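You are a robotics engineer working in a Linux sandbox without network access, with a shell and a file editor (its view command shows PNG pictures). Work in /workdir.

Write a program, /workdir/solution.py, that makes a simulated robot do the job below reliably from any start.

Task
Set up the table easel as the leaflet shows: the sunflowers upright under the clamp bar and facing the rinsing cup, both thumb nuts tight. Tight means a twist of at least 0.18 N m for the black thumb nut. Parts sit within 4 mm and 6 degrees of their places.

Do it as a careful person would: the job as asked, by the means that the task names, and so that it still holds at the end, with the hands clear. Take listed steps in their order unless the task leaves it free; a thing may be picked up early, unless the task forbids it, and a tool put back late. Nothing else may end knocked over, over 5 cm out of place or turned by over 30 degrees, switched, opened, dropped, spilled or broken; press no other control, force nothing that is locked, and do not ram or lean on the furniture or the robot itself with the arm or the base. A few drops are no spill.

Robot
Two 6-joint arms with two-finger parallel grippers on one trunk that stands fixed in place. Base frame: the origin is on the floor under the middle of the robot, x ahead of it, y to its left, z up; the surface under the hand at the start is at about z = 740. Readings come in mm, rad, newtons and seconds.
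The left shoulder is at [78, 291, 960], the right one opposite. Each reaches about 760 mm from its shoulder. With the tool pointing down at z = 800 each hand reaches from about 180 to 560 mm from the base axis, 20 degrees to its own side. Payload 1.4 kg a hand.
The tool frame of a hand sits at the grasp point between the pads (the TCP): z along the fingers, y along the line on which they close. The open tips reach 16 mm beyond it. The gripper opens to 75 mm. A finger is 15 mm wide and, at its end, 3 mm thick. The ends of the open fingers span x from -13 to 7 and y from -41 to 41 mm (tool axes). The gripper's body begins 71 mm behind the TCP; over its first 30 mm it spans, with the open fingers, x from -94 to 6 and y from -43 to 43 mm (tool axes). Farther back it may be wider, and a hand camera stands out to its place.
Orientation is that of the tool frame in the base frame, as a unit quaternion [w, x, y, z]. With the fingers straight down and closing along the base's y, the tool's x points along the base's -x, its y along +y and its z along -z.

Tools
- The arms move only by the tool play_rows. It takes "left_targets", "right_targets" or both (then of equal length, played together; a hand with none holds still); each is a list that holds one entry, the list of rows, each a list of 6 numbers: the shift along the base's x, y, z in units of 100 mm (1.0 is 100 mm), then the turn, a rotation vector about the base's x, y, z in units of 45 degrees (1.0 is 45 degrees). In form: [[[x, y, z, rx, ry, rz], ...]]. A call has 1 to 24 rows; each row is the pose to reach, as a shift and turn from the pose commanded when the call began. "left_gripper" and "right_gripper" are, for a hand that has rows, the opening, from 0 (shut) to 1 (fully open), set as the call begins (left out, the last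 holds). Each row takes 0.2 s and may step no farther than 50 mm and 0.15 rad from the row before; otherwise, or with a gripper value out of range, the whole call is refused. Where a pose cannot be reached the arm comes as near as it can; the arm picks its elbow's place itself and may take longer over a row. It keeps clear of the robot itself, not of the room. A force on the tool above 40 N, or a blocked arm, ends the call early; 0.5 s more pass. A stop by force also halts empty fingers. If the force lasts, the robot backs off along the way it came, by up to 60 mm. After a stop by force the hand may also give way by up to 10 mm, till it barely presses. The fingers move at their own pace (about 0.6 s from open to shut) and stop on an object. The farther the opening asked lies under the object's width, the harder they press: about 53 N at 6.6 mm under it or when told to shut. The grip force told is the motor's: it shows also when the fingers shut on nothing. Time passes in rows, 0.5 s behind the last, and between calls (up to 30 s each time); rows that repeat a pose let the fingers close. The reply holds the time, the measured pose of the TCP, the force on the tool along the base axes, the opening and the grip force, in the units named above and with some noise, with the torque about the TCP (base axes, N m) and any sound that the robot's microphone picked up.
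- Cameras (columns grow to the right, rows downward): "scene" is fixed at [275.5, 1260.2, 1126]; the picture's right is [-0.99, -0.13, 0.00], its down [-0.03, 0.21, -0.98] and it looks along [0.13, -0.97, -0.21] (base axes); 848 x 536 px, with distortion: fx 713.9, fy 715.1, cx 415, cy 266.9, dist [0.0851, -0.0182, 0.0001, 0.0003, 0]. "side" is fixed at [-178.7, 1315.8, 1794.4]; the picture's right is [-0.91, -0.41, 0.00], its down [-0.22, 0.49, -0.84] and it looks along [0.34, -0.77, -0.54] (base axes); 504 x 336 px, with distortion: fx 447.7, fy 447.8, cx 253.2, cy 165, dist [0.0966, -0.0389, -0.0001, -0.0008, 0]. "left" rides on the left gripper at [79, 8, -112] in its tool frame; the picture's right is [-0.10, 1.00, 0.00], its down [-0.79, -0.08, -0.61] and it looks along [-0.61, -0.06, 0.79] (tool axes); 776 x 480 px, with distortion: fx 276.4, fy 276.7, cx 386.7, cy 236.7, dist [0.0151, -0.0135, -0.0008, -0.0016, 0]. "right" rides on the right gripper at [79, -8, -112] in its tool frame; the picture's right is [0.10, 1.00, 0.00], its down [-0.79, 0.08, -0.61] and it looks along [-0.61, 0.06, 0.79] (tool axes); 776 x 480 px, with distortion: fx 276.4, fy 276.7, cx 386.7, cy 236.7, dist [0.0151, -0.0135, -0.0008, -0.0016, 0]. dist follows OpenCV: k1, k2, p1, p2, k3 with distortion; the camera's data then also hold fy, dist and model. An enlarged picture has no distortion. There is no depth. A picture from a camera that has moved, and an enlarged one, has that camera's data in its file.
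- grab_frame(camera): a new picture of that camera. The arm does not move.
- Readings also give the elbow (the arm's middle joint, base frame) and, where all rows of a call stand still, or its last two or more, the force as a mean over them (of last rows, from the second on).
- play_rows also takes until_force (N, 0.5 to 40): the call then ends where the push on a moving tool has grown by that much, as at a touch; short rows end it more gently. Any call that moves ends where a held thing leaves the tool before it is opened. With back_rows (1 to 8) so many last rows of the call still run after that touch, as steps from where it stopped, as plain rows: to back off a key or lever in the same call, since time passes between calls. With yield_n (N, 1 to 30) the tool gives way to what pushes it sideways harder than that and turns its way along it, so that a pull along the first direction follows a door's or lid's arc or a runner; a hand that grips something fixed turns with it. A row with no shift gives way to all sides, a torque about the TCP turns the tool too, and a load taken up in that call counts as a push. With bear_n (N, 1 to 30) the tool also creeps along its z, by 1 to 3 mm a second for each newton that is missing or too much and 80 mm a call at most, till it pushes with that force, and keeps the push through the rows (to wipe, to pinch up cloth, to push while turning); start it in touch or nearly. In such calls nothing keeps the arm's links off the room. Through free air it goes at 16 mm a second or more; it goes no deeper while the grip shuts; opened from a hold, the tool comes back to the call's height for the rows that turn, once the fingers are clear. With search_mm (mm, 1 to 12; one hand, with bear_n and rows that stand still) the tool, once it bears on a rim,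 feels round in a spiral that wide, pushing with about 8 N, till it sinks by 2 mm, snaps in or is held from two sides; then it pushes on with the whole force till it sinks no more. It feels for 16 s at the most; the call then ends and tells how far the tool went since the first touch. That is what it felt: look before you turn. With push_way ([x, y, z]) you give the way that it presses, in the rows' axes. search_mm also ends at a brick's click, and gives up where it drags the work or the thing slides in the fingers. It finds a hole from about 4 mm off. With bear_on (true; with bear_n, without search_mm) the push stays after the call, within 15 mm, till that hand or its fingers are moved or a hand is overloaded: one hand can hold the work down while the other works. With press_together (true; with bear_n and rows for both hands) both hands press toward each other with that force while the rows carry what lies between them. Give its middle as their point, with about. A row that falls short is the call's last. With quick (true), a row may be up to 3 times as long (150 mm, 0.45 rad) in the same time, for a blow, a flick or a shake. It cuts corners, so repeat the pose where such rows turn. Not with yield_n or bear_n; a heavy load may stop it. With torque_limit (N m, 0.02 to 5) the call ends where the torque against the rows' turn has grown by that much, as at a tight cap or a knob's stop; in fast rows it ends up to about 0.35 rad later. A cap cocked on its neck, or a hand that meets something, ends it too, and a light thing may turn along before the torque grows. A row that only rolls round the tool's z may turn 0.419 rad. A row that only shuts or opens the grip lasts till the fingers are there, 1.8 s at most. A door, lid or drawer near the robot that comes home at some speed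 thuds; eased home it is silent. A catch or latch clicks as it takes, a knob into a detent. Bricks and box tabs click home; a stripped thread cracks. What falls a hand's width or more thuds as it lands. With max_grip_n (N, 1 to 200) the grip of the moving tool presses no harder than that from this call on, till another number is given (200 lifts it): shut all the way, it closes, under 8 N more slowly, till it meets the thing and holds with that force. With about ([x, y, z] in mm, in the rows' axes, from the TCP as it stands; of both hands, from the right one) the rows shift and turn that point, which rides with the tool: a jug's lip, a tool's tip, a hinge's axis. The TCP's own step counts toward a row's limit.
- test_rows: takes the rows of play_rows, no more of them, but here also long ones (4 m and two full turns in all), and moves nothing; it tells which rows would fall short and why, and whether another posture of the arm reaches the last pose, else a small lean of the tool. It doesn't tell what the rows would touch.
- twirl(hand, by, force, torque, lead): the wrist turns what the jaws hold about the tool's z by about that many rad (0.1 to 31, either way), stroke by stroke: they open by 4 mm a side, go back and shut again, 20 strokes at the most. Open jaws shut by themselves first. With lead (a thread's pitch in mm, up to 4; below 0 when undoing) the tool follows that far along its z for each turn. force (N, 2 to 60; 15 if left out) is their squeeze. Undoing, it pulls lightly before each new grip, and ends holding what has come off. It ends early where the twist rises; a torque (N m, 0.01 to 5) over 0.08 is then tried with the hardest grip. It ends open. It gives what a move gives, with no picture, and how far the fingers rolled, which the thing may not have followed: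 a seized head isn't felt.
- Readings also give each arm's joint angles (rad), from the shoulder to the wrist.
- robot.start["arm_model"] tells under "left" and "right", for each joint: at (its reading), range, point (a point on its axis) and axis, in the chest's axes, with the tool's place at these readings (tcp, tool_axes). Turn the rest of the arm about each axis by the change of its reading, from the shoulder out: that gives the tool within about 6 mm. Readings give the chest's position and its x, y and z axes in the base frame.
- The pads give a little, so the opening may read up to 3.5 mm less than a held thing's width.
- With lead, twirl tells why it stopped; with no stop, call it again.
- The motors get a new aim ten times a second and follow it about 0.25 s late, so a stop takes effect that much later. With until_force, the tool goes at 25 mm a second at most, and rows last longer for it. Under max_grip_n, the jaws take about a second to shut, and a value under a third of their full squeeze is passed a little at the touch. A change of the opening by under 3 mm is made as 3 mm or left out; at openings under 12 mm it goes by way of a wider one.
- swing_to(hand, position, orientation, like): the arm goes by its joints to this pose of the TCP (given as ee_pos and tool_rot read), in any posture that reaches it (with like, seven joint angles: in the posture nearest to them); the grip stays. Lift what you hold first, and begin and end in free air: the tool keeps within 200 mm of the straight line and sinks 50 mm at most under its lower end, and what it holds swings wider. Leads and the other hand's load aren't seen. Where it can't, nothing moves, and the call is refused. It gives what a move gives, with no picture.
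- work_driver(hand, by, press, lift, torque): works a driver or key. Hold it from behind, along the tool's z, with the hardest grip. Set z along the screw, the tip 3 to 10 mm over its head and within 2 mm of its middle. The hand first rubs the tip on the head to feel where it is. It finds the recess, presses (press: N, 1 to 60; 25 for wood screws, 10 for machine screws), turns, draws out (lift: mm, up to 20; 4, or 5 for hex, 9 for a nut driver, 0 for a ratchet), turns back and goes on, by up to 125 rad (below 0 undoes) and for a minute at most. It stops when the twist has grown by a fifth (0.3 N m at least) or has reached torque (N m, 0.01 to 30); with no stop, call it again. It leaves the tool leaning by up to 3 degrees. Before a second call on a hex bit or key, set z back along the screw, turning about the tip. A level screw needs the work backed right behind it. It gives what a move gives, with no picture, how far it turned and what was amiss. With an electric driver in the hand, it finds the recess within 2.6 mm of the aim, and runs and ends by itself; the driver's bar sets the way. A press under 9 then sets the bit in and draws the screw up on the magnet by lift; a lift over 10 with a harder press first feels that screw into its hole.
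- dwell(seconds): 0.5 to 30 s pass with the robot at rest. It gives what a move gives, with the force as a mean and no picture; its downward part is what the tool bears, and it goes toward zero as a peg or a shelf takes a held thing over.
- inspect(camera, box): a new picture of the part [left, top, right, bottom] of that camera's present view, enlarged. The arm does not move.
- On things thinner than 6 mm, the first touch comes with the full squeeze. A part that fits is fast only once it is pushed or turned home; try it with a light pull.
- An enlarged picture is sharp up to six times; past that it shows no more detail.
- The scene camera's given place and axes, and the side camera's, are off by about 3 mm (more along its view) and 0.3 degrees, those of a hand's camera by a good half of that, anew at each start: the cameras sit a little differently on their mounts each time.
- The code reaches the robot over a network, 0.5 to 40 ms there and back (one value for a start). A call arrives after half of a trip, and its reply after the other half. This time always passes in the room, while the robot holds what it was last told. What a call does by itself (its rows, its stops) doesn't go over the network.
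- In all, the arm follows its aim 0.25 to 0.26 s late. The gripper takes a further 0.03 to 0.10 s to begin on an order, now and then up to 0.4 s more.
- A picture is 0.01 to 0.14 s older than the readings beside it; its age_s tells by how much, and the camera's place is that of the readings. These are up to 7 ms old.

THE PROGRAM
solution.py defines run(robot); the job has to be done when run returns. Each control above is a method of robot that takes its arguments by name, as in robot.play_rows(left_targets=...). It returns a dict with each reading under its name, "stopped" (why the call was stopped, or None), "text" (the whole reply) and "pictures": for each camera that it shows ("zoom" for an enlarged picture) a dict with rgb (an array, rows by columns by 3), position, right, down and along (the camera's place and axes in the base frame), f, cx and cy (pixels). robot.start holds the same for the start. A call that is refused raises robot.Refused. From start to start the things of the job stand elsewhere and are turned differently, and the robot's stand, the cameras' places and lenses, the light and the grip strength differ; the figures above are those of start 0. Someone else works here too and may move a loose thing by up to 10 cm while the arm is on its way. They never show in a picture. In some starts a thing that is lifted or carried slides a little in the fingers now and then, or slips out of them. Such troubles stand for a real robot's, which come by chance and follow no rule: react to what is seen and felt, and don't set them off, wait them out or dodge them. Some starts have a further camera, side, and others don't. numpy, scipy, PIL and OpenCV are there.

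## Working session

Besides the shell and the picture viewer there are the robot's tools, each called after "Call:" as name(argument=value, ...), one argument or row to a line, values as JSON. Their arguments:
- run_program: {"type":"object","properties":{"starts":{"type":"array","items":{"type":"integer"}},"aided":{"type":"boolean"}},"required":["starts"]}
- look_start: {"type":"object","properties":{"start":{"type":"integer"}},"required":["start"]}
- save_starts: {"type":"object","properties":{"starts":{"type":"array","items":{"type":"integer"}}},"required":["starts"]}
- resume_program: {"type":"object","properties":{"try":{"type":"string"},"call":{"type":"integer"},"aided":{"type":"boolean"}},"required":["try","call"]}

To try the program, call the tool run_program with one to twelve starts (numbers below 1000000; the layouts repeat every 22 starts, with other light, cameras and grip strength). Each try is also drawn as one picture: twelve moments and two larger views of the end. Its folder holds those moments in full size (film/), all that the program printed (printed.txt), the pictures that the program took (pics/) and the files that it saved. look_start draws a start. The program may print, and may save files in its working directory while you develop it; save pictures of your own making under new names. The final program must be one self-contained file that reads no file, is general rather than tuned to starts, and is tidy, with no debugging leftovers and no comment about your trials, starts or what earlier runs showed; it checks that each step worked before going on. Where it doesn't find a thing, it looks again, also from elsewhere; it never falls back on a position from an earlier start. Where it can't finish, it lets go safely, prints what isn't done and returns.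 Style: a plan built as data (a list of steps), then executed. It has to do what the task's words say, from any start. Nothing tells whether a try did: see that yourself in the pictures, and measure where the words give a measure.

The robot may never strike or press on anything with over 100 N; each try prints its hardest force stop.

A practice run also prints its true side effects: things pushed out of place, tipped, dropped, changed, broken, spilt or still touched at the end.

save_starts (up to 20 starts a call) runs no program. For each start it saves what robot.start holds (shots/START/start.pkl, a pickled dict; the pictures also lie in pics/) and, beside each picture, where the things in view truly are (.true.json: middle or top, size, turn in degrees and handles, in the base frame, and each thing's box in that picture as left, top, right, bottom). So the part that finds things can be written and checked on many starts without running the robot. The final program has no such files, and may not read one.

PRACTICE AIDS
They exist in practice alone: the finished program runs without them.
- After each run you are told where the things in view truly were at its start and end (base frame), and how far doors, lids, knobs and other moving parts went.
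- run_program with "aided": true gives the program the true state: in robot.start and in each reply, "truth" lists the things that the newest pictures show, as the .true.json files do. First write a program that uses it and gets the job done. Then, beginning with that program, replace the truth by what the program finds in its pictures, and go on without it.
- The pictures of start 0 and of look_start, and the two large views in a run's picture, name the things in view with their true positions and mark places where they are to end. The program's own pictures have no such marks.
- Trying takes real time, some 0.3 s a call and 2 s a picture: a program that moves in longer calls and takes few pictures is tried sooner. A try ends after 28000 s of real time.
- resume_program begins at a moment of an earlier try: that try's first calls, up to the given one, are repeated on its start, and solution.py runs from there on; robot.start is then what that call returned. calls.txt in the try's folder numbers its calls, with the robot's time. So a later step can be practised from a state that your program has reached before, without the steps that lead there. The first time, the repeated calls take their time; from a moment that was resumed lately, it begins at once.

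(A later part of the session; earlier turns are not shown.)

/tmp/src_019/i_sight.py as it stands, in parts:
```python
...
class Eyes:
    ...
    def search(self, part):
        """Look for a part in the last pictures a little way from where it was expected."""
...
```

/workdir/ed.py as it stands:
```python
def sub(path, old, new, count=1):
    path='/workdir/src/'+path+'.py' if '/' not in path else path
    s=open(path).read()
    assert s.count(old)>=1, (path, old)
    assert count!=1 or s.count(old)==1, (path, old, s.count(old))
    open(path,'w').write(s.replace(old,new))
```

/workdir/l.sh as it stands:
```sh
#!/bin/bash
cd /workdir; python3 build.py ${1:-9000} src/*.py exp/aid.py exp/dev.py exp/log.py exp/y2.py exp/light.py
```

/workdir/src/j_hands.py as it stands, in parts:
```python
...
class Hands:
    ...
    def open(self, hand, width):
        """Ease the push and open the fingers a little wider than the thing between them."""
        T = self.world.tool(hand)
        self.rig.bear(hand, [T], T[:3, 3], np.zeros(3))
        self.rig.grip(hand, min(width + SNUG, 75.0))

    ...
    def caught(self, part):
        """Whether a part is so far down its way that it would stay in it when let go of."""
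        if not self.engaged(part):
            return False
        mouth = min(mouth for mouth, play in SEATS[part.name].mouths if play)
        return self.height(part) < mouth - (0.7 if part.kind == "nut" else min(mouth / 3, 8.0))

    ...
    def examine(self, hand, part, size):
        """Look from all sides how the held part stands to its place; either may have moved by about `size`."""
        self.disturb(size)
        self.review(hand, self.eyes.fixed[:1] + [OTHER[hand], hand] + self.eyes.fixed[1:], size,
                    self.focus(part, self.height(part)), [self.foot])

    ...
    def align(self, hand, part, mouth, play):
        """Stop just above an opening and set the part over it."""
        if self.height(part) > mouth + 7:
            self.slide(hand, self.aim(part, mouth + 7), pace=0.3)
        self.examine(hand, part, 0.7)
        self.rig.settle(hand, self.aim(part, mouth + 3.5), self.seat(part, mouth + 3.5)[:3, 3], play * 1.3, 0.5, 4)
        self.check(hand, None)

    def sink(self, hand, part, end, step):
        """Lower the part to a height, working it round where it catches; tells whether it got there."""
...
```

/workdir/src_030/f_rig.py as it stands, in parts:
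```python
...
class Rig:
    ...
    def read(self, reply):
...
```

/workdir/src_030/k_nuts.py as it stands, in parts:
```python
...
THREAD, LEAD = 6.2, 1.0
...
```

```bash
cd /workdir; cat exp/light.py exp/log.py exp/dev.py exp/watchdog.py exp/aid.py exp/y2.py; ls runs
```

```text
KEEP[0] = False
CALLS = []
_spy_getattr = Spy.__getattr__
def _spy_logged(s, k):
    f = _spy_getattr(s, k)
    if not callable(f) or k == 'Refused': return f
    def call(**kw):
        r = f(**kw)
        d = RIG[0].drives if RIG[0] else {}
        CALLS.append((s.n, k, kw, {a: b for a, b in r.items() if a != 'pictures'}, {h: (v.aim.copy(), v.lead.copy()) for h, v in d.items()}))
        return r
    return call
Spy.__getattr__ = _spy_logged
def _trailed(s, r, hand, poses, *a, **k):
    trail = (inverse(hand, poses[-1]) - s.world.q[hand]) / DEG
    if np.abs(trail).max() > 4: print('   TRAIL', s.robot.n, hand, trail.round(1), 'lead', (s.drives[hand].lead[:, 0] / DEG).round(1), 'q', (s.world.q[hand] / DEG).round())
traced(Rig, 'play', _trailed, False)
_run_plain = run
def run(robot):
    try: _run_plain(robot)
    finally: pickle.dump(CALLS, open('calls.pkl', 'wb'))
def _truth(name):
    kind = dict(post='upright', ledge='ledge', clamp='clamp', head='head bar', nut='thumb nut', cup='cup', canvas='canvas').get(PARTS[name], name)
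    return [(t['centre'], t.get('yaw'), t.get('tilt')) for t in RIG[0].robot.truth if kind in t['name']]
def _adopted(s, r, p, *a):
    T = s.world.place(p); print(f'   ADOPT {p.name} {apply(T, p.shape.middle).round()} x {T[:3, 0]} up {T[:3, 2]} TRUTH {_truth(p.name) if RIG[0].robot.truth else ""}')
traced(Finder, 'adopt', _adopted, False)
import functools
_T0 = time.time()
def _desc(a):
    if isinstance(a, Part): return a.name
    if isinstance(a, Hold): return f"<{a.hand} pad {apply(a.tool, PAD).round()} z {a.tool[:3, 2].round(1)} tilt {a.tilt / DEG:.0f} s {a.score:.1f}>"
    if isinstance(a, Haul): return f'<{a.hand} from {apply(a.tools[0], FINGERTIPS[0]).round()} to {apply(a.tools[-1], FINGERTIPS[0]).round()} z {a.tools[0][:3, 2].round(1)} end {_desc(a.end)}>'
    if isinstance(a, np.ndarray): return f'({a[:3, 3].round()} {yaw_of(a) / DEG:.0f})' if a.shape == (4, 4) else f'arr{a.shape}'
    if isinstance(a, (list, tuple)): return '[' + ' '.join(map(_desc, a)) + ']'
    return f'{a:.2f}' if isinstance(a, float) else str(a)
RIG = [None]
def stamp():
    r = RIG[0]; return f"[{r.robot.n} {r.reply['time']:.0f}s {time.time() - _T0:.0f}r]"
def traced(cls, name, after=None, before=True):
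    f = getattr(cls, name)
    @functools.wraps(f)
    def g(self, *a, **k):
        if before: print(stamp(), name, ' '.join(map(_desc, a)), flush=True)
        r = f(self, *a, **k)
        if after: after(self, r, *a, **k)
        return r
    setattr(cls, name, g)
HANDS = [None]
def state(hand):
    H = HANDS[0]; p = H.world.held(hand); r = H.rig.reply
    if not p or p.name not in SEATS: return ''
    try: h = H.height(p)
    except TypeError: return ''
    D = inv(H.seat(p, h)) @ H.world.place(p)
    return f"h {h:.1f} d {D[:2, 3]} r {rotvec(D[:3, :3]) / DEG} F {np.array(r[hand + '_contact_force'])} M {np.array(r[hand + '_ft_torque'])}"
def inhand(hand):
    H = HANDS[0]; p = H.world.held(hand); D = pose(-PAD) @ p.local @ H.grips[hand].tool @ pose(PAD)
    return f"inhand {D[:3, 3]} {rotvec(D[:3, :3]) / DEG} foot {H.world.place(H.foot)[:2, 3]} {yaw_of(H.world.place(H.foot)) / DEG:.1f}"
for _n in ('lose', 'trace', 'lift_out', 'grasp', 'put_down', 'haul', 'move_foot', 'bring', 'align', 'sink', 'release', 'park', 'station'): traced(Hands, _n)
traced(Hands, 'shut', lambda s, r, p, h, *a: print('   shut', s.world.opening[h.hand], s.rig.reply[h.hand + '_grasp_force']), False)
traced(Hands, 'review', lambda s, r, h, *a, **k: print('  ', inhand(h), state(h)[:45]), False)
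traced(Hands, 'inspect', lambda s, r, p, c: print('   SEATED', p.name, np.array(s.misfit(p, 0.0)), rel(s.world, p, s.foot)), False)
traced(Rig, "bear", lambda s, r, h, poses, point, force, **k: s.world.held(h) and print(f"     bear {len(poses)} {-force[2]:.0f}N", state(h)), False)
traced(Rig, 'settle', lambda s, r, h, *a: print(f'     settle {r:.2f}', state(h)), False)
_reconsider = Eyes.reconsider
def _reconsider_logged(self, parts, verdicts, before):
    if all(v.clear for v in verdicts): return verdicts
    n = RIG[0].robot.n; keep, KEEP[0] = KEEP[0], False; w = self.world; was = {p: w.place(p) for p in parts}
    if keep: pickle.dump(dict(world=world_dump(w), before=before, parts=[p.name for p in parts], views=[({**{a: b for a, b in v.__dict__.items() if a not in ('rgb', 'smooth')}, 'png': cv2.imencode('.png', v.rgb)[1]}, c) for v, c in self.views]), open(f'case{n:04d}.pkl', 'wb'))
    r = _reconsider(self, parts, verdicts, before); KEEP[0] = keep
    print('     DOUBT', n, '; '.join(f"{p.name} {a.best:.2f}/{a.found:.0f} -> {b.best:.2f}/{b.found:.0f} {b.clear} moved {np.abs(apply(w.place(p), p.shape.corners) - apply(was[p], p.shape.corners)).max():.1f}" for p, a, b in zip(parts, verdicts, r) if not a.clear))
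    if keep and r is not verdicts:
        for k, (v, c) in enumerate(self.views): cv2.imwrite(f'o{n:04d}_{k}.jpg', overlay(w, v, c), [cv2.IMWRITE_JPEG_QUALITY, 85])
    return r
Eyes.reconsider = _reconsider_logged
def world_dump(w):
    return dict(world={a: b for a, b in w.__dict__.items() if a not in ('parts', 'lens')},
                lens={c: {a: b for a, b in v.__dict__.items() if a not in ('rgb', 'smooth')} for c, v in w.lens.items()},
                parts={c: {**{a: b for a, b in p.__dict__.items() if a not in ('shape', 'parent')}, 'parent': ('P', p.parent.name) if isinstance(p.parent, Part) else p.parent} for c, p in w.parts.items()})
KEEP = [True]
def _saw(w, r, view, camera, parts=None):
    n = RIG[0].robot.n
    print(f'     see {n} {camera}', ' '.join(f'{k}:{f.found:.2f}' for k, f in r.items()))
    if KEEP[0]: cv2.imwrite(f'o{n:04d}.jpg', overlay(w, view, camera), [cv2.IMWRITE_JPEG_QUALITY, 85])
traced(World, 'see', _saw, False)
traced(Rig, 'grip', lambda s, r, h, o, *a, **k: print(f"     grip {o:.0f} -> {s.world.opening[h]} {s.reply[h + '_grasp_force']}N t {s.reply['time']}"), False)
traced(Finder, 'scan', lambda s, r, *a: print('   scanned:', ' '.join(f"{p.name}{apply(s.world.place(p), p.shape.middle).round().astype(int).tolist()}{yaw_of(s.world.place(p)) / DEG:.0f}".replace(' ', '') if p.sure else p.name + ':?' for p in s.world.parts.values())), False)
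traced(Job, 'recover')
traced(Wrench, 'start'); traced(Wrench, 'tighten'); traced(Wrench, 'approach')
def _turned(s, r, hand, seat, tool, start, end, press, **k):
    D = inv(seat) @ s.world.tool(hand) @ inv(tool); rep = s.rig.reply; lever = s.world.tool(hand)[:3, 3] - seat[:3, 3]
    tw = rep[hand + '_ft_torque'][2] + np.cross(lever / 1000, rep[hand + '_contact_force'])[2]
    print(f"     TURN {end / DEG:.0f} got {-yaw_of(D) / DEG:.1f} d {D[:3, 3]} tilt {math.acos(min(D[2, 2], 1)) / DEG:.1f} F {np.array(rep[hand + '_contact_force'])} M {np.array(rep[hand + '_ft_torque'])} tw {tw:.2f} w {rep[hand + '_width']} {'SOUND ' + rep['text'][-80:] if 'sound' in rep['text'].lower() else ''}")
traced(Wrench, 'turn', _turned, False)
traced(Wrench, 'take', lambda s, r, p, hold, h, f: print(stamp(), f"TAKE h {h:.2f} seen {s.hands.height(p):.1f} w {s.world.opening[hold.hand]} foot {s.world.place(s.hands.foot)[:2, 3]} {yaw_of(s.world.place(s.hands.foot)) / DEG:.1f} q {(s.world.q[hold.hand] / DEG).round()}"), False)
def _sited(s, r, here, names, patience=12):
    if patience == 12:
        site = r[1][1][-1] if r[1] else here
        print(stamp(), f'SITE {_desc(here)} -> {_desc(site)} score {r[0]:.1f} evals {len(s.ratings)}', ' '.join(f'{n}:{s.ratings.get((site.tobytes(), n), 0):.1f}' for n in names))
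traced(Siting, 'best', _sited, False)
def succeeds(text, action, *arguments, tries=1):
    for _ in range(tries):
        try:
            action(*arguments); return True
        except Setback as trouble:
            print(f"{text}: {trouble}")
        except Exception as trouble:
            traceback.print_exc(file=sys.stdout); print(f"make BUG {text}: {trouble!r}")
    return False
def _played(s, r, hand, poses, *a, **k):
    if r: print('   STOPPED', r, '| aim', (inverse(hand, poses[-1]) / DEG).round(), 'is', (s.world.q[hand] / DEG).round(), 'raw', s.reply[hand + '_joint angles'], 'poses', len(poses), '|', s.reply.get('text', '')[:300].replace('\n', ' '))
    if r and KEEP[0]: pickle.dump((hand, np.array(poses), {a: b for a, b in s.reply.items() if a != 'pictures'}), open(f'stop{s.robot.n:04d}.pkl', 'wb'))
traced(Rig, 'play', _played, False)
traced(Siting, 'early_move', lambda s, r, *a: r and print(f'   EARLY {r.part.name} {type(r).__name__} -> {r.score:.1f}'), False)
import pickle, time
np.set_printoptions(precision=2, suppress=True, linewidth=170)
class Spy:
    def __init__(s, robot, n=0):
        s._r, s.start, s.n, s.truth, s.last = robot, robot.start, n, {}, None
    def __getattr__(s, k):
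        f = getattr(s._r, k)
        if not callable(f) or k == 'Refused': return f
        def call(**kw):
            r = f(**kw); s.n += 1; s.last = r
            if r.get('truth'): s.truth = r['truth']
            if r.get('stopped'): print(f'  [{s.n}] {k} stopped:', r['stopped'])
            return r
        return call
def save_state(rig, name, extra=None):
    w = rig.world
    d = dict(x=w.x, P=w.P, q=w.q, play=w.play, mount=w.mount, opening=w.opening, n=rig.robot.n, extra=extra,
             lens={k: {a: b for a, b in v.__dict__.items() if a not in ('rgb', 'smooth')} for k, v in w.lens.items()},
             parts={k: {**{a: b for a, b in p.__dict__.items() if a not in ('shape', 'parent')}, 'parent': ('P', p.parent.name) if isinstance(p.parent, Part) else p.parent} for k, p in w.parts.items()},
             drives={h: dict(d.__dict__) for h, d in rig.drives.items()}, wextra={k: v for k, v in w.__dict__.items() if k in ('table',)})
    pickle.dump(d, open(name + '.pkl', 'wb')); print(f'## saved {name} at call {rig.robot.n}')
def load_state(robot, path):
    d = pickle.load(open(path, 'rb'))
    w = World(pickle.load(open('/workdir/shots/0/start.pkl', 'rb')))
    for k in ('x', 'P', 'q', 'play', 'mount', 'opening'): setattr(w, k, d[k])
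    w.__dict__.update(d.get('wextra', {}))
    w.lens = {}
    for k, v in d['lens'].items():
        w.lens[k] = View.__new__(View); w.lens[k].__dict__.update(v)
    for k, v in d['parts'].items():
        w.parts[k].__dict__.update(v)
        if isinstance(v['parent'], tuple): w.parts[k].parent = w.parts[v['parent'][1]]
    rig = Rig(Spy(robot, d['n']), w)
    for h, v in d['drives'].items(): rig.drives[h].__dict__.update(v)
    return rig, d['extra']
def shot(rig, cam, points, name, parts=None, learn=True):
    w = rig.world
    box = None if points is None else w.lens[cam].box(apply(inv(w.camera(cam)), np.array(points, float)))
    if points is not None and box is None: print('  not in view', cam, name); return
    v = rig.picture(cam, box); r = w.see(v, cam, parts) if learn else {}
    cv2.imwrite(f'o_{name}.png', overlay(w, v, cam)); cv2.imwrite(f'r_{name}.png', v.rgb[:, :, ::-1])
    print('  shot', name, cam, {k: round(f.found, 2) for k, f in r.items()})
    return r
def cube(c, r): return np.array(c) + r * np.vstack([np.eye(3), -np.eye(3)])
def rel(w, a, b, point=(0, 0, 0)):
    T = inv(w.place(b)) @ w.place(a); s = np.sqrt(np.diag(w.spread(a, b, apply(w.place(a), point))))
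    return f'{apply(T, point)} rot {rotvec(T[:3, :3]) / DEG} sd {s[:3]} {s[3:] / DEG}'
def feel(rig, h):
    r = rig.reply; return f"F {np.array(r[h + '_contact_force'])} M {np.array(r[h + '_ft_torque'])} w {r[h + '_width']} g {r[h + '_grasp_force']} t {r['time']}"
def goto(rig, h, T, **kw):
    w = rig.world; p = w.held(h); t = time.time()
    sp = Space(w, h, w.opening[h], [(p.shape, p.local)] if p else [])
    q = w.joints(h, T)
    assert slack(q) > 0, (h, q / DEG)
    way = sp.route(w.q[h], q)
    print(f'  route {h} {None if way is None else len(way)} {time.time() - t:.2f}s clear {sp.clearance(np.array([w.q[h], q]))}')
    assert way is not None
    return rig.follow(h, way[1:], **kw)
def aimcam(w, h, eye, target):
    best = None
    for a in np.arange(0, 2 * math.pi, 0.1):
        z = unit(np.array(target, float) - eye); x = unit(np.cross(z, EZ)); R = np.column_stack([x, np.cross(z, x), z]) @ rot(EZ * a) @ rot(-EX * 0.35)
        T = pose(eye, R) @ inv(w.mount[h]); q = w.joints(h, T); s = min(slack(q), 0.3) - 0.02 * abs(wrap(a))
        if best is None or s > best[0]: best = (s, T)
    return best[1]
_load_state = load_state
def load_state(robot, path):
    rig, extra = _load_state(robot, path)
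    if type(robot).__name__ == 'Mock': robot.adopt(rig)
    return rig, extra
def _spread(self, a, b, point):
    J = np.linalg.solve(carry(pose(point)), self.sensitivity(a) - self.sensitivity(b))
    return J @ self.P @ J.T
World.spread = _spread
import os as _os, signal as _signal, threading as _threading, faulthandler as _fh, sys as _sys
_run_inner = run
def run(robot):
    def _boom(*a):
        raise SystemExit('WATCHDOG')
    def _kill():
        print('WATCHDOG kill', flush=True); _fh.dump_traceback(file=_sys.__stderr__); _os._exit(3)
    try:
        _signal.signal(_signal.SIGALRM, _boom); _signal.alarm(LIMIT_S)
    except ValueError:
        pass
    _t = _threading.Timer(LIMIT_S + 20, _kill); _t.daemon = True; _t.start()
    try:
        _run_inner(robot)
    finally:
        _t.cancel()
        try: _signal.alarm(0)
        except ValueError: pass
KIND={'easel foot':'foot','easel upright':'post','easel ledge':'ledge','dark clamp bar':'clamp','easel head bar':'head','sunflower canvas':'canvas','canvas block':'block','rinsing cup':'cup','black thumb nut':'nut','leaflet':'leaflet'}
def truth_pose(t):
    k=KIND[t['name']]; R=rot(EZ*t['yaw']*DEG)
    if t['tilt']>45: R=R@rot(-EX*math.pi/2)
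    T=pose(np.array(t['centre'])-R@SHAPES[k].middle,R)
    T[2,3]=TABLE+(7 if k=='post' else 6 if k=='canvas' else 0)
    return k,T
def aid_init(w,things,sig=2.0):
    seen=set()
    for t in things:
        key=(t['name'],tuple(t['centre']))
        if t['name'] not in KIND or key in seen: continue
        seen.add(key); k,T=truth_pose(t)
        p=[p for p in w.parts.values() if p.kind==k and not p.known]
        if p: w.put(p[0],None,T,doubt([sig,.05,sig],[.02,1,.02]) if k=='post' else doubt([sig,sig,.05],[.02,.02,1]) if k!='canvas' else doubt([sig,sig,.3],[2,.1,1]))
    if not w.parts['block'].known: w.put(w.parts['block'],None,shifted(w.parts['canvas'].local,-6*EZ),doubt([sig,sig,.05],[.02,.02,1]))
def overlay(w,view,camera,parts=None):
    im=view.rgb[:,:,::-1].copy(); B=w.screens(camera); C=w.camera(camera)
    for p in parts or w.present():
        E=Edges(view,C,p.shape,w.place(p),besides(B,p))
        if not len(E): continue
        pl,wo=E.nearest(4); ok=(wo[:,4]>0)&(np.abs(pl[:,4])<3*E.noise)
        for uv,o in zip(E.uv,ok): cv2.circle(im,tuple((uv*16).astype(int)),14,(0,255,0) if o else (0,0,255),-1,cv2.LINE_AA,4)
    return im
import sys, traceback, os
RESUME = {}
HIDE_SIDE = False
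UNTIL = open('/workdir/until.txt').read().strip() if os.path.exists('/workdir/until.txt') else None
def snapshot(job, name, k):
    parts = job.rig, job.eyes, job.finder
    robot, views, reply = job.rig.robot, job.eyes.views, job.rig.reply
    job.rig.robot, job.eyes.views = None, []
    job.rig.reply = {a: b for a, b in reply.items() if a not in ('pictures', 'truth')}
    w = job.world
    d = dict(k=k, n=robot.n, world={a: b for a, b in w.__dict__.items() if a not in ('parts', 'lens')},
             lens={c: {a: b for a, b in v.__dict__.items() if a not in ('rgb', 'smooth')} for c, v in w.lens.items()},
             parts={c: {**{a: b for a, b in p.__dict__.items() if a not in ('shape', 'parent')}, 'parent': ('P', p.parent.name) if isinstance(p.parent, Part) else p.parent} for c, p in w.parts.items()},
             drives={h: dict(v.__dict__) for h, v in job.rig.drives.items()}, rim=job.planner.rim, patches=job.finder.patches,
             grips={h: tuple(v) for h, v in job.hands.grips.items()}, reply=job.rig.reply)
    pickle.dump(d, open(name + '.pkl', 'wb')); print(f'## saved {name} at call {robot.n}')
    job.rig.robot, job.eyes.views, job.rig.reply = robot, views, reply
def restore(robot, path):
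    path, _, lost = path.partition('+')
    d = pickle.load(open(path, 'rb'))
    class First: start = pickle.load(open('/workdir/shots/0/start.pkl', 'rb'))
    job = Job(First); w = job.world; job.rig.robot = Spy(robot, d['n']); job.rig.reply = d['reply']
    w.__dict__.update(d['world']); w.lens = {}
    for c, v in d['lens'].items(): w.lens[c] = View.__new__(View); w.lens[c].__dict__.update(v)
    job.eyes.fixed = [c for c in ('scene', 'side') if c in w.lens]
    for c, v in d['parts'].items():
        w.parts[c].__dict__.update(v)
        if isinstance(v['parent'], tuple): w.parts[c].parent = w.parts[v['parent'][1]]
    for h, v in d['drives'].items(): job.rig.drives[h].__dict__.update(v)
    job.planner.rim, job.finder.patches, job.hands.grips = d['rim'], d['patches'], {h: Hold(*v) for h, v in d['grips'].items()}
    if type(robot).__name__ == 'Mock': robot.adopt(job.rig)
    if lost:
        job.rig.read(robot.start); p = w.parts[lost]; p.last = np.array([520., -200, 1000])
        p.rest, p.local, p.parent, p.sure, p.dropped = p.local, None, None, False, True
        for h in SIDE: job.rig.drives[h].reset(w.q[h])
    return job, d['k']
_bring = Hands.bring
def _bring_and_save(self, hand):
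    _bring(self, hand); snapshot(JOB[0], 'over_' + self.world.held(hand).name, JOB[1])
Hands.bring = _bring_and_save
JOB = [None, 0]
def run(robot):
    out = sys.stdout; sys.stdout = open('log.txt', 'w', buffering=1); last = 'done'
    path, UNTIL = None, None
    if 'arm_model' not in robot.start or robot.start['time'] > 0.5:
        path, _, UNTIL = min((l.split() for l in open('/workdir/resume.txt') if l.strip()), key=lambda l: abs(float(l[1]) - robot.start['time']))
    try:
        if not path and HIDE_SIDE and int(robot.start['pictures']['scene']['rgb'][::50, ::50].sum()) % 2 and type(robot).__name__ != 'Mock':
            robot.start['pictures'].pop('side', None)
        job, first = restore(robot, path) if path else (Job(Spy(robot)), 0)
        last += '' if 'side' in job.world.lens else ' (no side)'
        RIG[0], HANDS[0], JOB[0] = job.rig, job.hands, job
        for k, step in list(enumerate(PLAN))[first:]:
            if UNTIL and step.part == UNTIL: break
            JOB[1] = k; print('=====', stamp(), step.text)
            if not job.carry_out(step): last = 'GAVE UP: ' + step.text; break
            snapshot(job, f'step{k:02d}', k + 1)
    except BaseException:
        traceback.print_exc(file=sys.stdout); last = 'CRASH: ' + traceback.format_exc().strip().split('\n')[-1]
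    sys.stdout = out
    setbacks = [l.strip()[-75:] for l in open('log.txt') if any(l.startswith(s.text + ':') for s in PLAN) or l.startswith(('make ', 'let go'))]
    print(last, '|', len(setbacks), 'setbacks', setbacks[:2])
002_start0
003_start11
004_start0
005_start0
005_start16
005_start5
006_start0
006_start16
006_start5
007_start5
008_start5
009_start5
009_start6
010_start5
011_start5
012_start5
013_start5
014_start5
015_start5
016_start16
016_start2
016_start5
017_start5
018_start0
018_start11
018_start16
018_start2
018_start3
018_start5
018_start6
018_start7
019_start0
019_start1
019_start11
019_start16
019_start2
019_start3
019_start5
019_start6
019_start7
020_start0
020_start10
020_start11
020_start2
020_start3
020_start4
020_start5
020_start6
020_start7
020_start8
021_start0
023_start12
023_start13
023_start14
023_start15
023_start17
023_start18
023_start19
023_start20
023_start21
023_start22
023_start23
023_start9
024_start24
024_start25
024_start26
024_start27
024_start28
024_start29
024_start30
024_start31
024_start32
024_start33
024_start34
024_start35
025_start30
026_start36
026_start37
026_start38
026_start39
026_start40
026_start41
026_start42
026_start43
026_start44
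026_start45
026_start46
026_start47
027_start38
028_start37
028_start38
028_start43
028_start44
028_start45
029_start37
030_start100
030_start101
030_start102
030_start103
030_start104
030_start105
030_start106
030_start107
030_start108
030_start109
030_start110
030_start111
031_start109
032_start111
033_start101
```

```bash
cd /workdir; grep -l "does not go on its stud" runs/*/log.txt; f=runs/028_start38/log.txt; n=$(grep -n "does not go on its stud" $f | head -1 | cut -d: -f1); s=$(head -n $n $f | grep -n "\] start " | tail -1 | cut -d: -f1); sed -n "$s,$((s+32))p" $f | grep -v " see " | cut -c1-190; grep -n "nut" src/b_shapes.py | head -20
```

```text
runs/028_start38/log.txt
runs/030_start102/log.txt
[368 366s 557r] start left
[368 366s 557r] align left nut1 8.60 0.50
   inhand [ 1.11 -0.01  1.7 ] [-0.21  2.22  0.16] foot [454.07 -51.03] -88.7 h 13.4 d [-0.15  0.47] r [-0.74  0.58 -0.05] 
     settle 1.05 h 11.3 d [-0.82 -0.59] r [-0.09  0.11 -0.06] F [-2.9  2.5 -2.2] M [ 0.02  0.   -0.03]
[377 372s 568r] sink left nut1 6.90 2.50
     bear 2 -0N h 11.1 d [1.39 1.86] r [ 0.51 -0.44 -0.08] F [ 0.7  0.8 -0.6] M [-0.04 -0.05 -0.04]
     bear 9 1N h 10.6 d [2.1  1.16] r [ 0.97 -0.64  0.03] F [ 5.3 -3.5  3.5] M [ 0.06  0.09 -0.06]
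     DOUBT 383 foot 0.94/445 -> 0.96/526 True moved 2.9
   inhand [ 0.91 -0.03  1.95] [-0.25  2.15  0.18] foot [456.1  -52.71] -89.0 h 10.2 d [2.31 1.05] r [0.31 0.02 0.4 ] F [ 5
     bear 9 2N h 10.5 d [3.36 1.34] r [ 1.02 -0.74 -0.19] F [ 3.  -3.8  4.3] M [0.07 0.03 0.07]
     bear 9 3N h 11.6 d [4.01 2.2 ] r [ 1.21 -0.69 -0.38] F [ 4.2 -4.2  5. ] M [ 0.03 -0.02 -0.04]
   inhand [ 0.65 -0.09  2.43] [-0.34  2.09  0.21] foot [456.42 -52.72] -89.1 h 10.5 d [2.43 1.2 ] r [ 1.4  -0.34  0.01] F 
     bear 9 4N h 10.8 d [3.8 2.8] r [ 1.44 -0.45 -0.12] F [ 3.9 -4.3  6.8] M [ 0.08 -0.02  0.07]
     bear 9 4N h 10.7 d [3.15 4.69] r [ 1.45 -0.65 -0.03] F [ 4.6 -4.6  7.5] M [ 0.09  0.07 -0.02]
159:    nut = Shape().round(13.8, 5, 13).ring(0, 0, 14, 13.2, 1, OUTER).ring(0, 0, 4.2, 13.2, -1, OUTER)
160:    nut.ring(0, 0, 14, 2.8).ring(0, 0, 0, 2.8, -1).ring(0, 0, 0, 9, -1)
161:    nut.solids += [drum(9, 0, 5), drum(13.2, 13, 14)]
169:    shapes = dict(foot=foot, post=post, ledge=ledge, clamp=clamp, head=head, cup=cup, nut=nut, leaflet=leaflet,
```

```bash
cd /workdir; cat > t60.py <<'E'
import glob,re
for f in sorted(glob.glob('runs/02[3-9]*/log.txt')+glob.glob('runs/03*/log.txt')):
    L=open(f).read().split('\n'); out=[]; cur=None
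    for l in L:
        if re.search(r'\] start (left|right)',l): cur=[]; out.append(cur)
        elif cur is not None:
            if '] sink' in l: cur.append('|')
            elif 'settle' in l and ' h ' in l: cur.append('s'+l.split()[1])
            elif l.strip().startswith('bear'):
                m=re.search(r'bear (\d+) (-?\d+)N h ([-\d.]+) d \[\s*([-\d.]+)\s+([-\d.]+)',l)
                if m: cur.append(f"{m[2].lstrip('-')}:{float(m[3]):.0f}/{(float(m[4])**2+float(m[5])**2)**.5:.0f}")
            elif '] release' in l or '] recover' in l or '] tighten' in l: cur.append('OK' if 'release' in l else 'FAIL'); cur=None
    for c in out: print(f[5:17],' '.join(c)[:230])
E
python3 t60.py | tail -90
```

```text
023_start12/ s1.38 | 0:9/1 1:6/1 2:6/1 OK
023_start12/ s0.89 | 0:12/1 1:6/1 2:6/1 OK
023_start13/ s0.44 | 0:10/1 0:8/0 0:7/1 2:7/1 OK
023_start13/ s0.96 | 0:8/1 0:8/1 2:6/2 OK
023_start14/ s0.28 | 0:11/0 0:10/1 0:7/1 2:5/1 OK
023_start14/ s0.85 | 0:9/0 0:7/1 2:7/2 OK
023_start15/ s0.49 | 0:12/0 0:11/1 0:8/0 0:7/1 2:7/3 OK
023_start15/ s0.99 | 0:11/2 1:9/1 0:10/1 1:6/2 2:6/1 OK
023_start17/ s1.23 | 0:14/1 1:7/0 2:6/1 OK
023_start17/ s0.30 | 0:8/0 0:7/0 2:7/2 OK
023_start18/ s0.42 | 0:12/1 1:7/0 2:7/0 OK
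023_start18/ s0.48 | 0:11/0 1:7/1 2:6/4 OK
023_start19/ s0.28 | 0:13/2 1:7/0 2:7/19 OK
023_start19/ s0.58 | 0:10/1 0:9/0 0:7/1 2:7/1 OK
023_start20/ s2.90 | 0:10/2 0:11/1 1:11/1 2:10/1 3:8/2 0:7/1 2:7/2 OK
023_start20/ s1.13 | 0:11/1 1:7/1 2:6/1 OK
023_start22/ s0.39 | 0:11/2 0:10/1 0:6/1 2:5/2 OK
023_start22/ s0.37 | 0:8/0 0:7/0 2:8/1 OK
024_start24/ s0.55 | 0:10/1 0:9/0 1:8/1 2:7/1 OK
024_start24/ s0.52 | 0:13/1 1:8/1 0:7/1 2:7/1 OK
024_start25/ s0.65 | 0:11/1 0:7/1 2:6/2 OK
024_start25/ s2.44 | 0:15/1 0:15/1 1:7/1 2:7/3 OK
024_start26/ s1.49 | 0:11/1 0:8/1 0:6/2 2:7/1 OK
024_start26/ s1.55 | 0:12/1 0:12/2 0:10/1 0:9/1 1:7/0 2:7/2 OK
024_start27/ s0.36 | 0:9/0 0:8/1 0:6/1 2:7/1 OK
024_start27/ s1.79 | 0:12/1 0:8/0 0:6/1 2:5/2 OK
024_start28/ s0.50 | 0:10/0 0:9/0 1:6/0 2:5/0 OK
024_start28/ s0.58 | 0:10/0 0:9/1 0:9/1 1:6/1 2:5/1 OK
024_start29/ s0.67 | 0:9/1 0:9/0 1:6/1 2:6/2 OK
024_start29/ s0.60 | 0:11/1 0:8/0 0:6/2 2:6/1 OK
024_start31/ s0.33 | 0:10/0 0:11/1 1:8/0 0:7/0 2:7/1 OK
024_start31/ s0.57 | 0:10/1 0:8/0 0:6/1 2:7/1 OK
024_start32/ s1.38 | 0:11/0 0:9/1 0:7/1 2:7/1 OK
024_start32/ s0.26 | 0:11/2 0:10/1 0:8/1 0:7/1 2:6/3 OK
024_start33/ s0.60 | 0:9/1 0:6/1 2:6/0 OK
024_start33/ s1.12 | 0:15/2 1:7/1 2:6/3 OK
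024_start34/ s0.30 | 0:11/0 0:10/1 0:10/1 1:7/1 2:7/3 OK
024_start34/ s0.59 | 0:12/1 1:7/2 2:6/1 OK
024_start35/ s0.81 | 0:15/1 1:10/2 0:10/1 1:7/1 2:7/1 OK
024_start35/ s0.36 | 0:13/1 1:8/1 0:7/1 2:6/2 OK
028_start37/ s1.30 | 0:10/1 1:7/0 2:6/1 OK
028_start37/ s1.80 | 0:9/1 0:7/1 2:7/0 OK
028_start38/ s1.05 | 0:11/2 1:11/2 2:10/4 3:12/5 4:11/5 4:11/6 4:11/5 | 0:11/6 1:11/5 2:10/4 3:11/5 4:11/7 4:12/7 4:10/5 | 0:11/4 1:11/3 2:10/3 3:11/5 4:11/6 4:11/7 4:12/5 | 0:10/3 1:11/4 2:10/3 3:11/4 4:12/6 4:12/7 4:11/5 FAIL
028_start38/ s0.63 | 0:10/0 1:9/0 0:8/0 1:8/0 2:8/1 OK
028_start38/ s1.30 | 0:10/2 0:7/1 2:6/1 OK
028_start43/ s0.75 | 0:11/1 0:10/0 0:9/1 0:9/1 1:7/0 2:7/2 OK
028_start43/ s0.51 | 0:8/1 0:6/1 2:6/2 OK
028_start44/ s0.64 | 0:13/0 0:13/0 1:8/1 0:6/0 2:6/1 OK
028_start44/ s0.74 | 0:11/1 0:11/1 1:8/1 0:7/1 2:7/1 OK
028_start45/ s0.45 | 0:10/0 0:8/0 0:6/0 2:6/2 OK
028_start45/ s1.70 | 0:9/1 1:8/2 2:7/1 OK
030_start100 s0.41 | 0:12/1 1:6/1 2:7/2 OK
030_start100 s0.59 | 0:11/1 0:9/0 0:8/0 2:6/1 OK
030_start101 s0.83 | 0:11/1 0:9/1 0:6/1 2:-4/2 OK
030_start102 s0.92 | 0:10/2 0:10/2 1:10/3 2:10/4 3:9/4 4:11/5 4:11/5 4:10/6 | 0:10/4 1:10/3 2:10/5 3:11/5 4:10/5 4:11/6 4:10/6 | 0:9/3 0:10/3 1:10/3 2:10/5 3:11/5 4:10/4 4:11/5 4:10/6 | 0:10/4 1:10/3 2:10/6 3:10/6 4:10/7 4:11/7 4:10/6 FAIL
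030_start102 s0.53 | 0:11/1 0:10/2 1:10/2 2:10/4 3:10/5 4:10/7 4:10/7 4:10/5 | 0:9/3 1:9/3 2:11/4 3:11/6 4:10/4 4:10/5 4:10/6 | 0:10/4 1:10/4 2:10/5 3:11/6 4:10/5 4:10/7 4:10/5 | 0:8/0 0:7/0 2:7/2 OK
030_start102 s0.52 | 0:10/2 0:10/3 1:10/2 2:11/4 3:10/3 4:11/5 4:12/5 4:11/5 | 0:10/2 1:9/2 2:10/4 3:10/4 4:10/3 4:10/4 4:10/3 | 0:10/2 1:9/1 2:11/4 3:11/3 4:11/4 4:10/4 4:11/4 | 0:9/2 0:9/2 1:9/3 2:10/4 3:11/4 4:11/4 4:10/4 4:10/5 FAIL
030_start102 s0.61 | 0:10/2 0:9/0 0:7/0 2:7/1 OK
030_start104 s0.35 | 0:12/1 0:10/1 0:9/0 0:7/0 2:7/2 OK
030_start105 s1.48 | 0:12/2 0:12/2 1:6/1 2:6/1 OK
030_start105 s0.60 | 0:11/1 0:7/1 2:6/2 OK
030_start106 s0.64 | 0:9/0 0:7/1 2:8/1 OK
030_start107 s0.75 | 0:10/1 0:8/0 0:6/0 2:6/1 OK
030_start107 s0.64 | 0:9/1 0:9/1 1:7/1 2:6/2 OK
030_start108 s0.26 | 0:11/1 1:7/0 2:6/1 OK
030_start108 s1.25 | 0:11/2 0:9/0 0:4/0 2:-3/1 OK
030_start110 s1.43 | 0:9/1 0:7/1 2:7/2 OK
033_start101 s2.14 | 0:8/2 0:6/1 2:5/2 OK
```

```bash
cd /workdir; cat > e3.py <<'E'
from ed import sub
sub('k_nuts', '''        if not hands.caught(part):
            hands.align(hand, part, mouth, play)
        for _ in range(4):
            if not hands.caught(part):
                hands.sink(hand, part, THREAD + 0.7, 2.5)
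                hands.examine(hand, part, 1.0)
''', '''        for _ in range(5):
            if not hands.caught(part):
                hands.align(hand, part, mouth, play)
                hands.sink(hand, part, THREAD + 0.7, 2.5, patience=3)
                hands.examine(hand, part, 1.0)
''')
sub('j_hands', 'def sink(self, hand, part, end, step):', 'def sink(self, hand, part, end, step, patience=7):')
sub('j_hands', 'if stalls == 7:', 'if stalls == patience:')
E
python3 e3.py; ./l.sh 11000; export OMP_NUM_THREADS=1 OPENBLAS_NUM_THREADS=1; timeout 560 python3 mock.py 1 9 2>&1 | tail -5; nproc
```

```text
done | 0 setbacks []
1 567 2945 87
done | 0 setbacks []
9 542 2803 61
1
```

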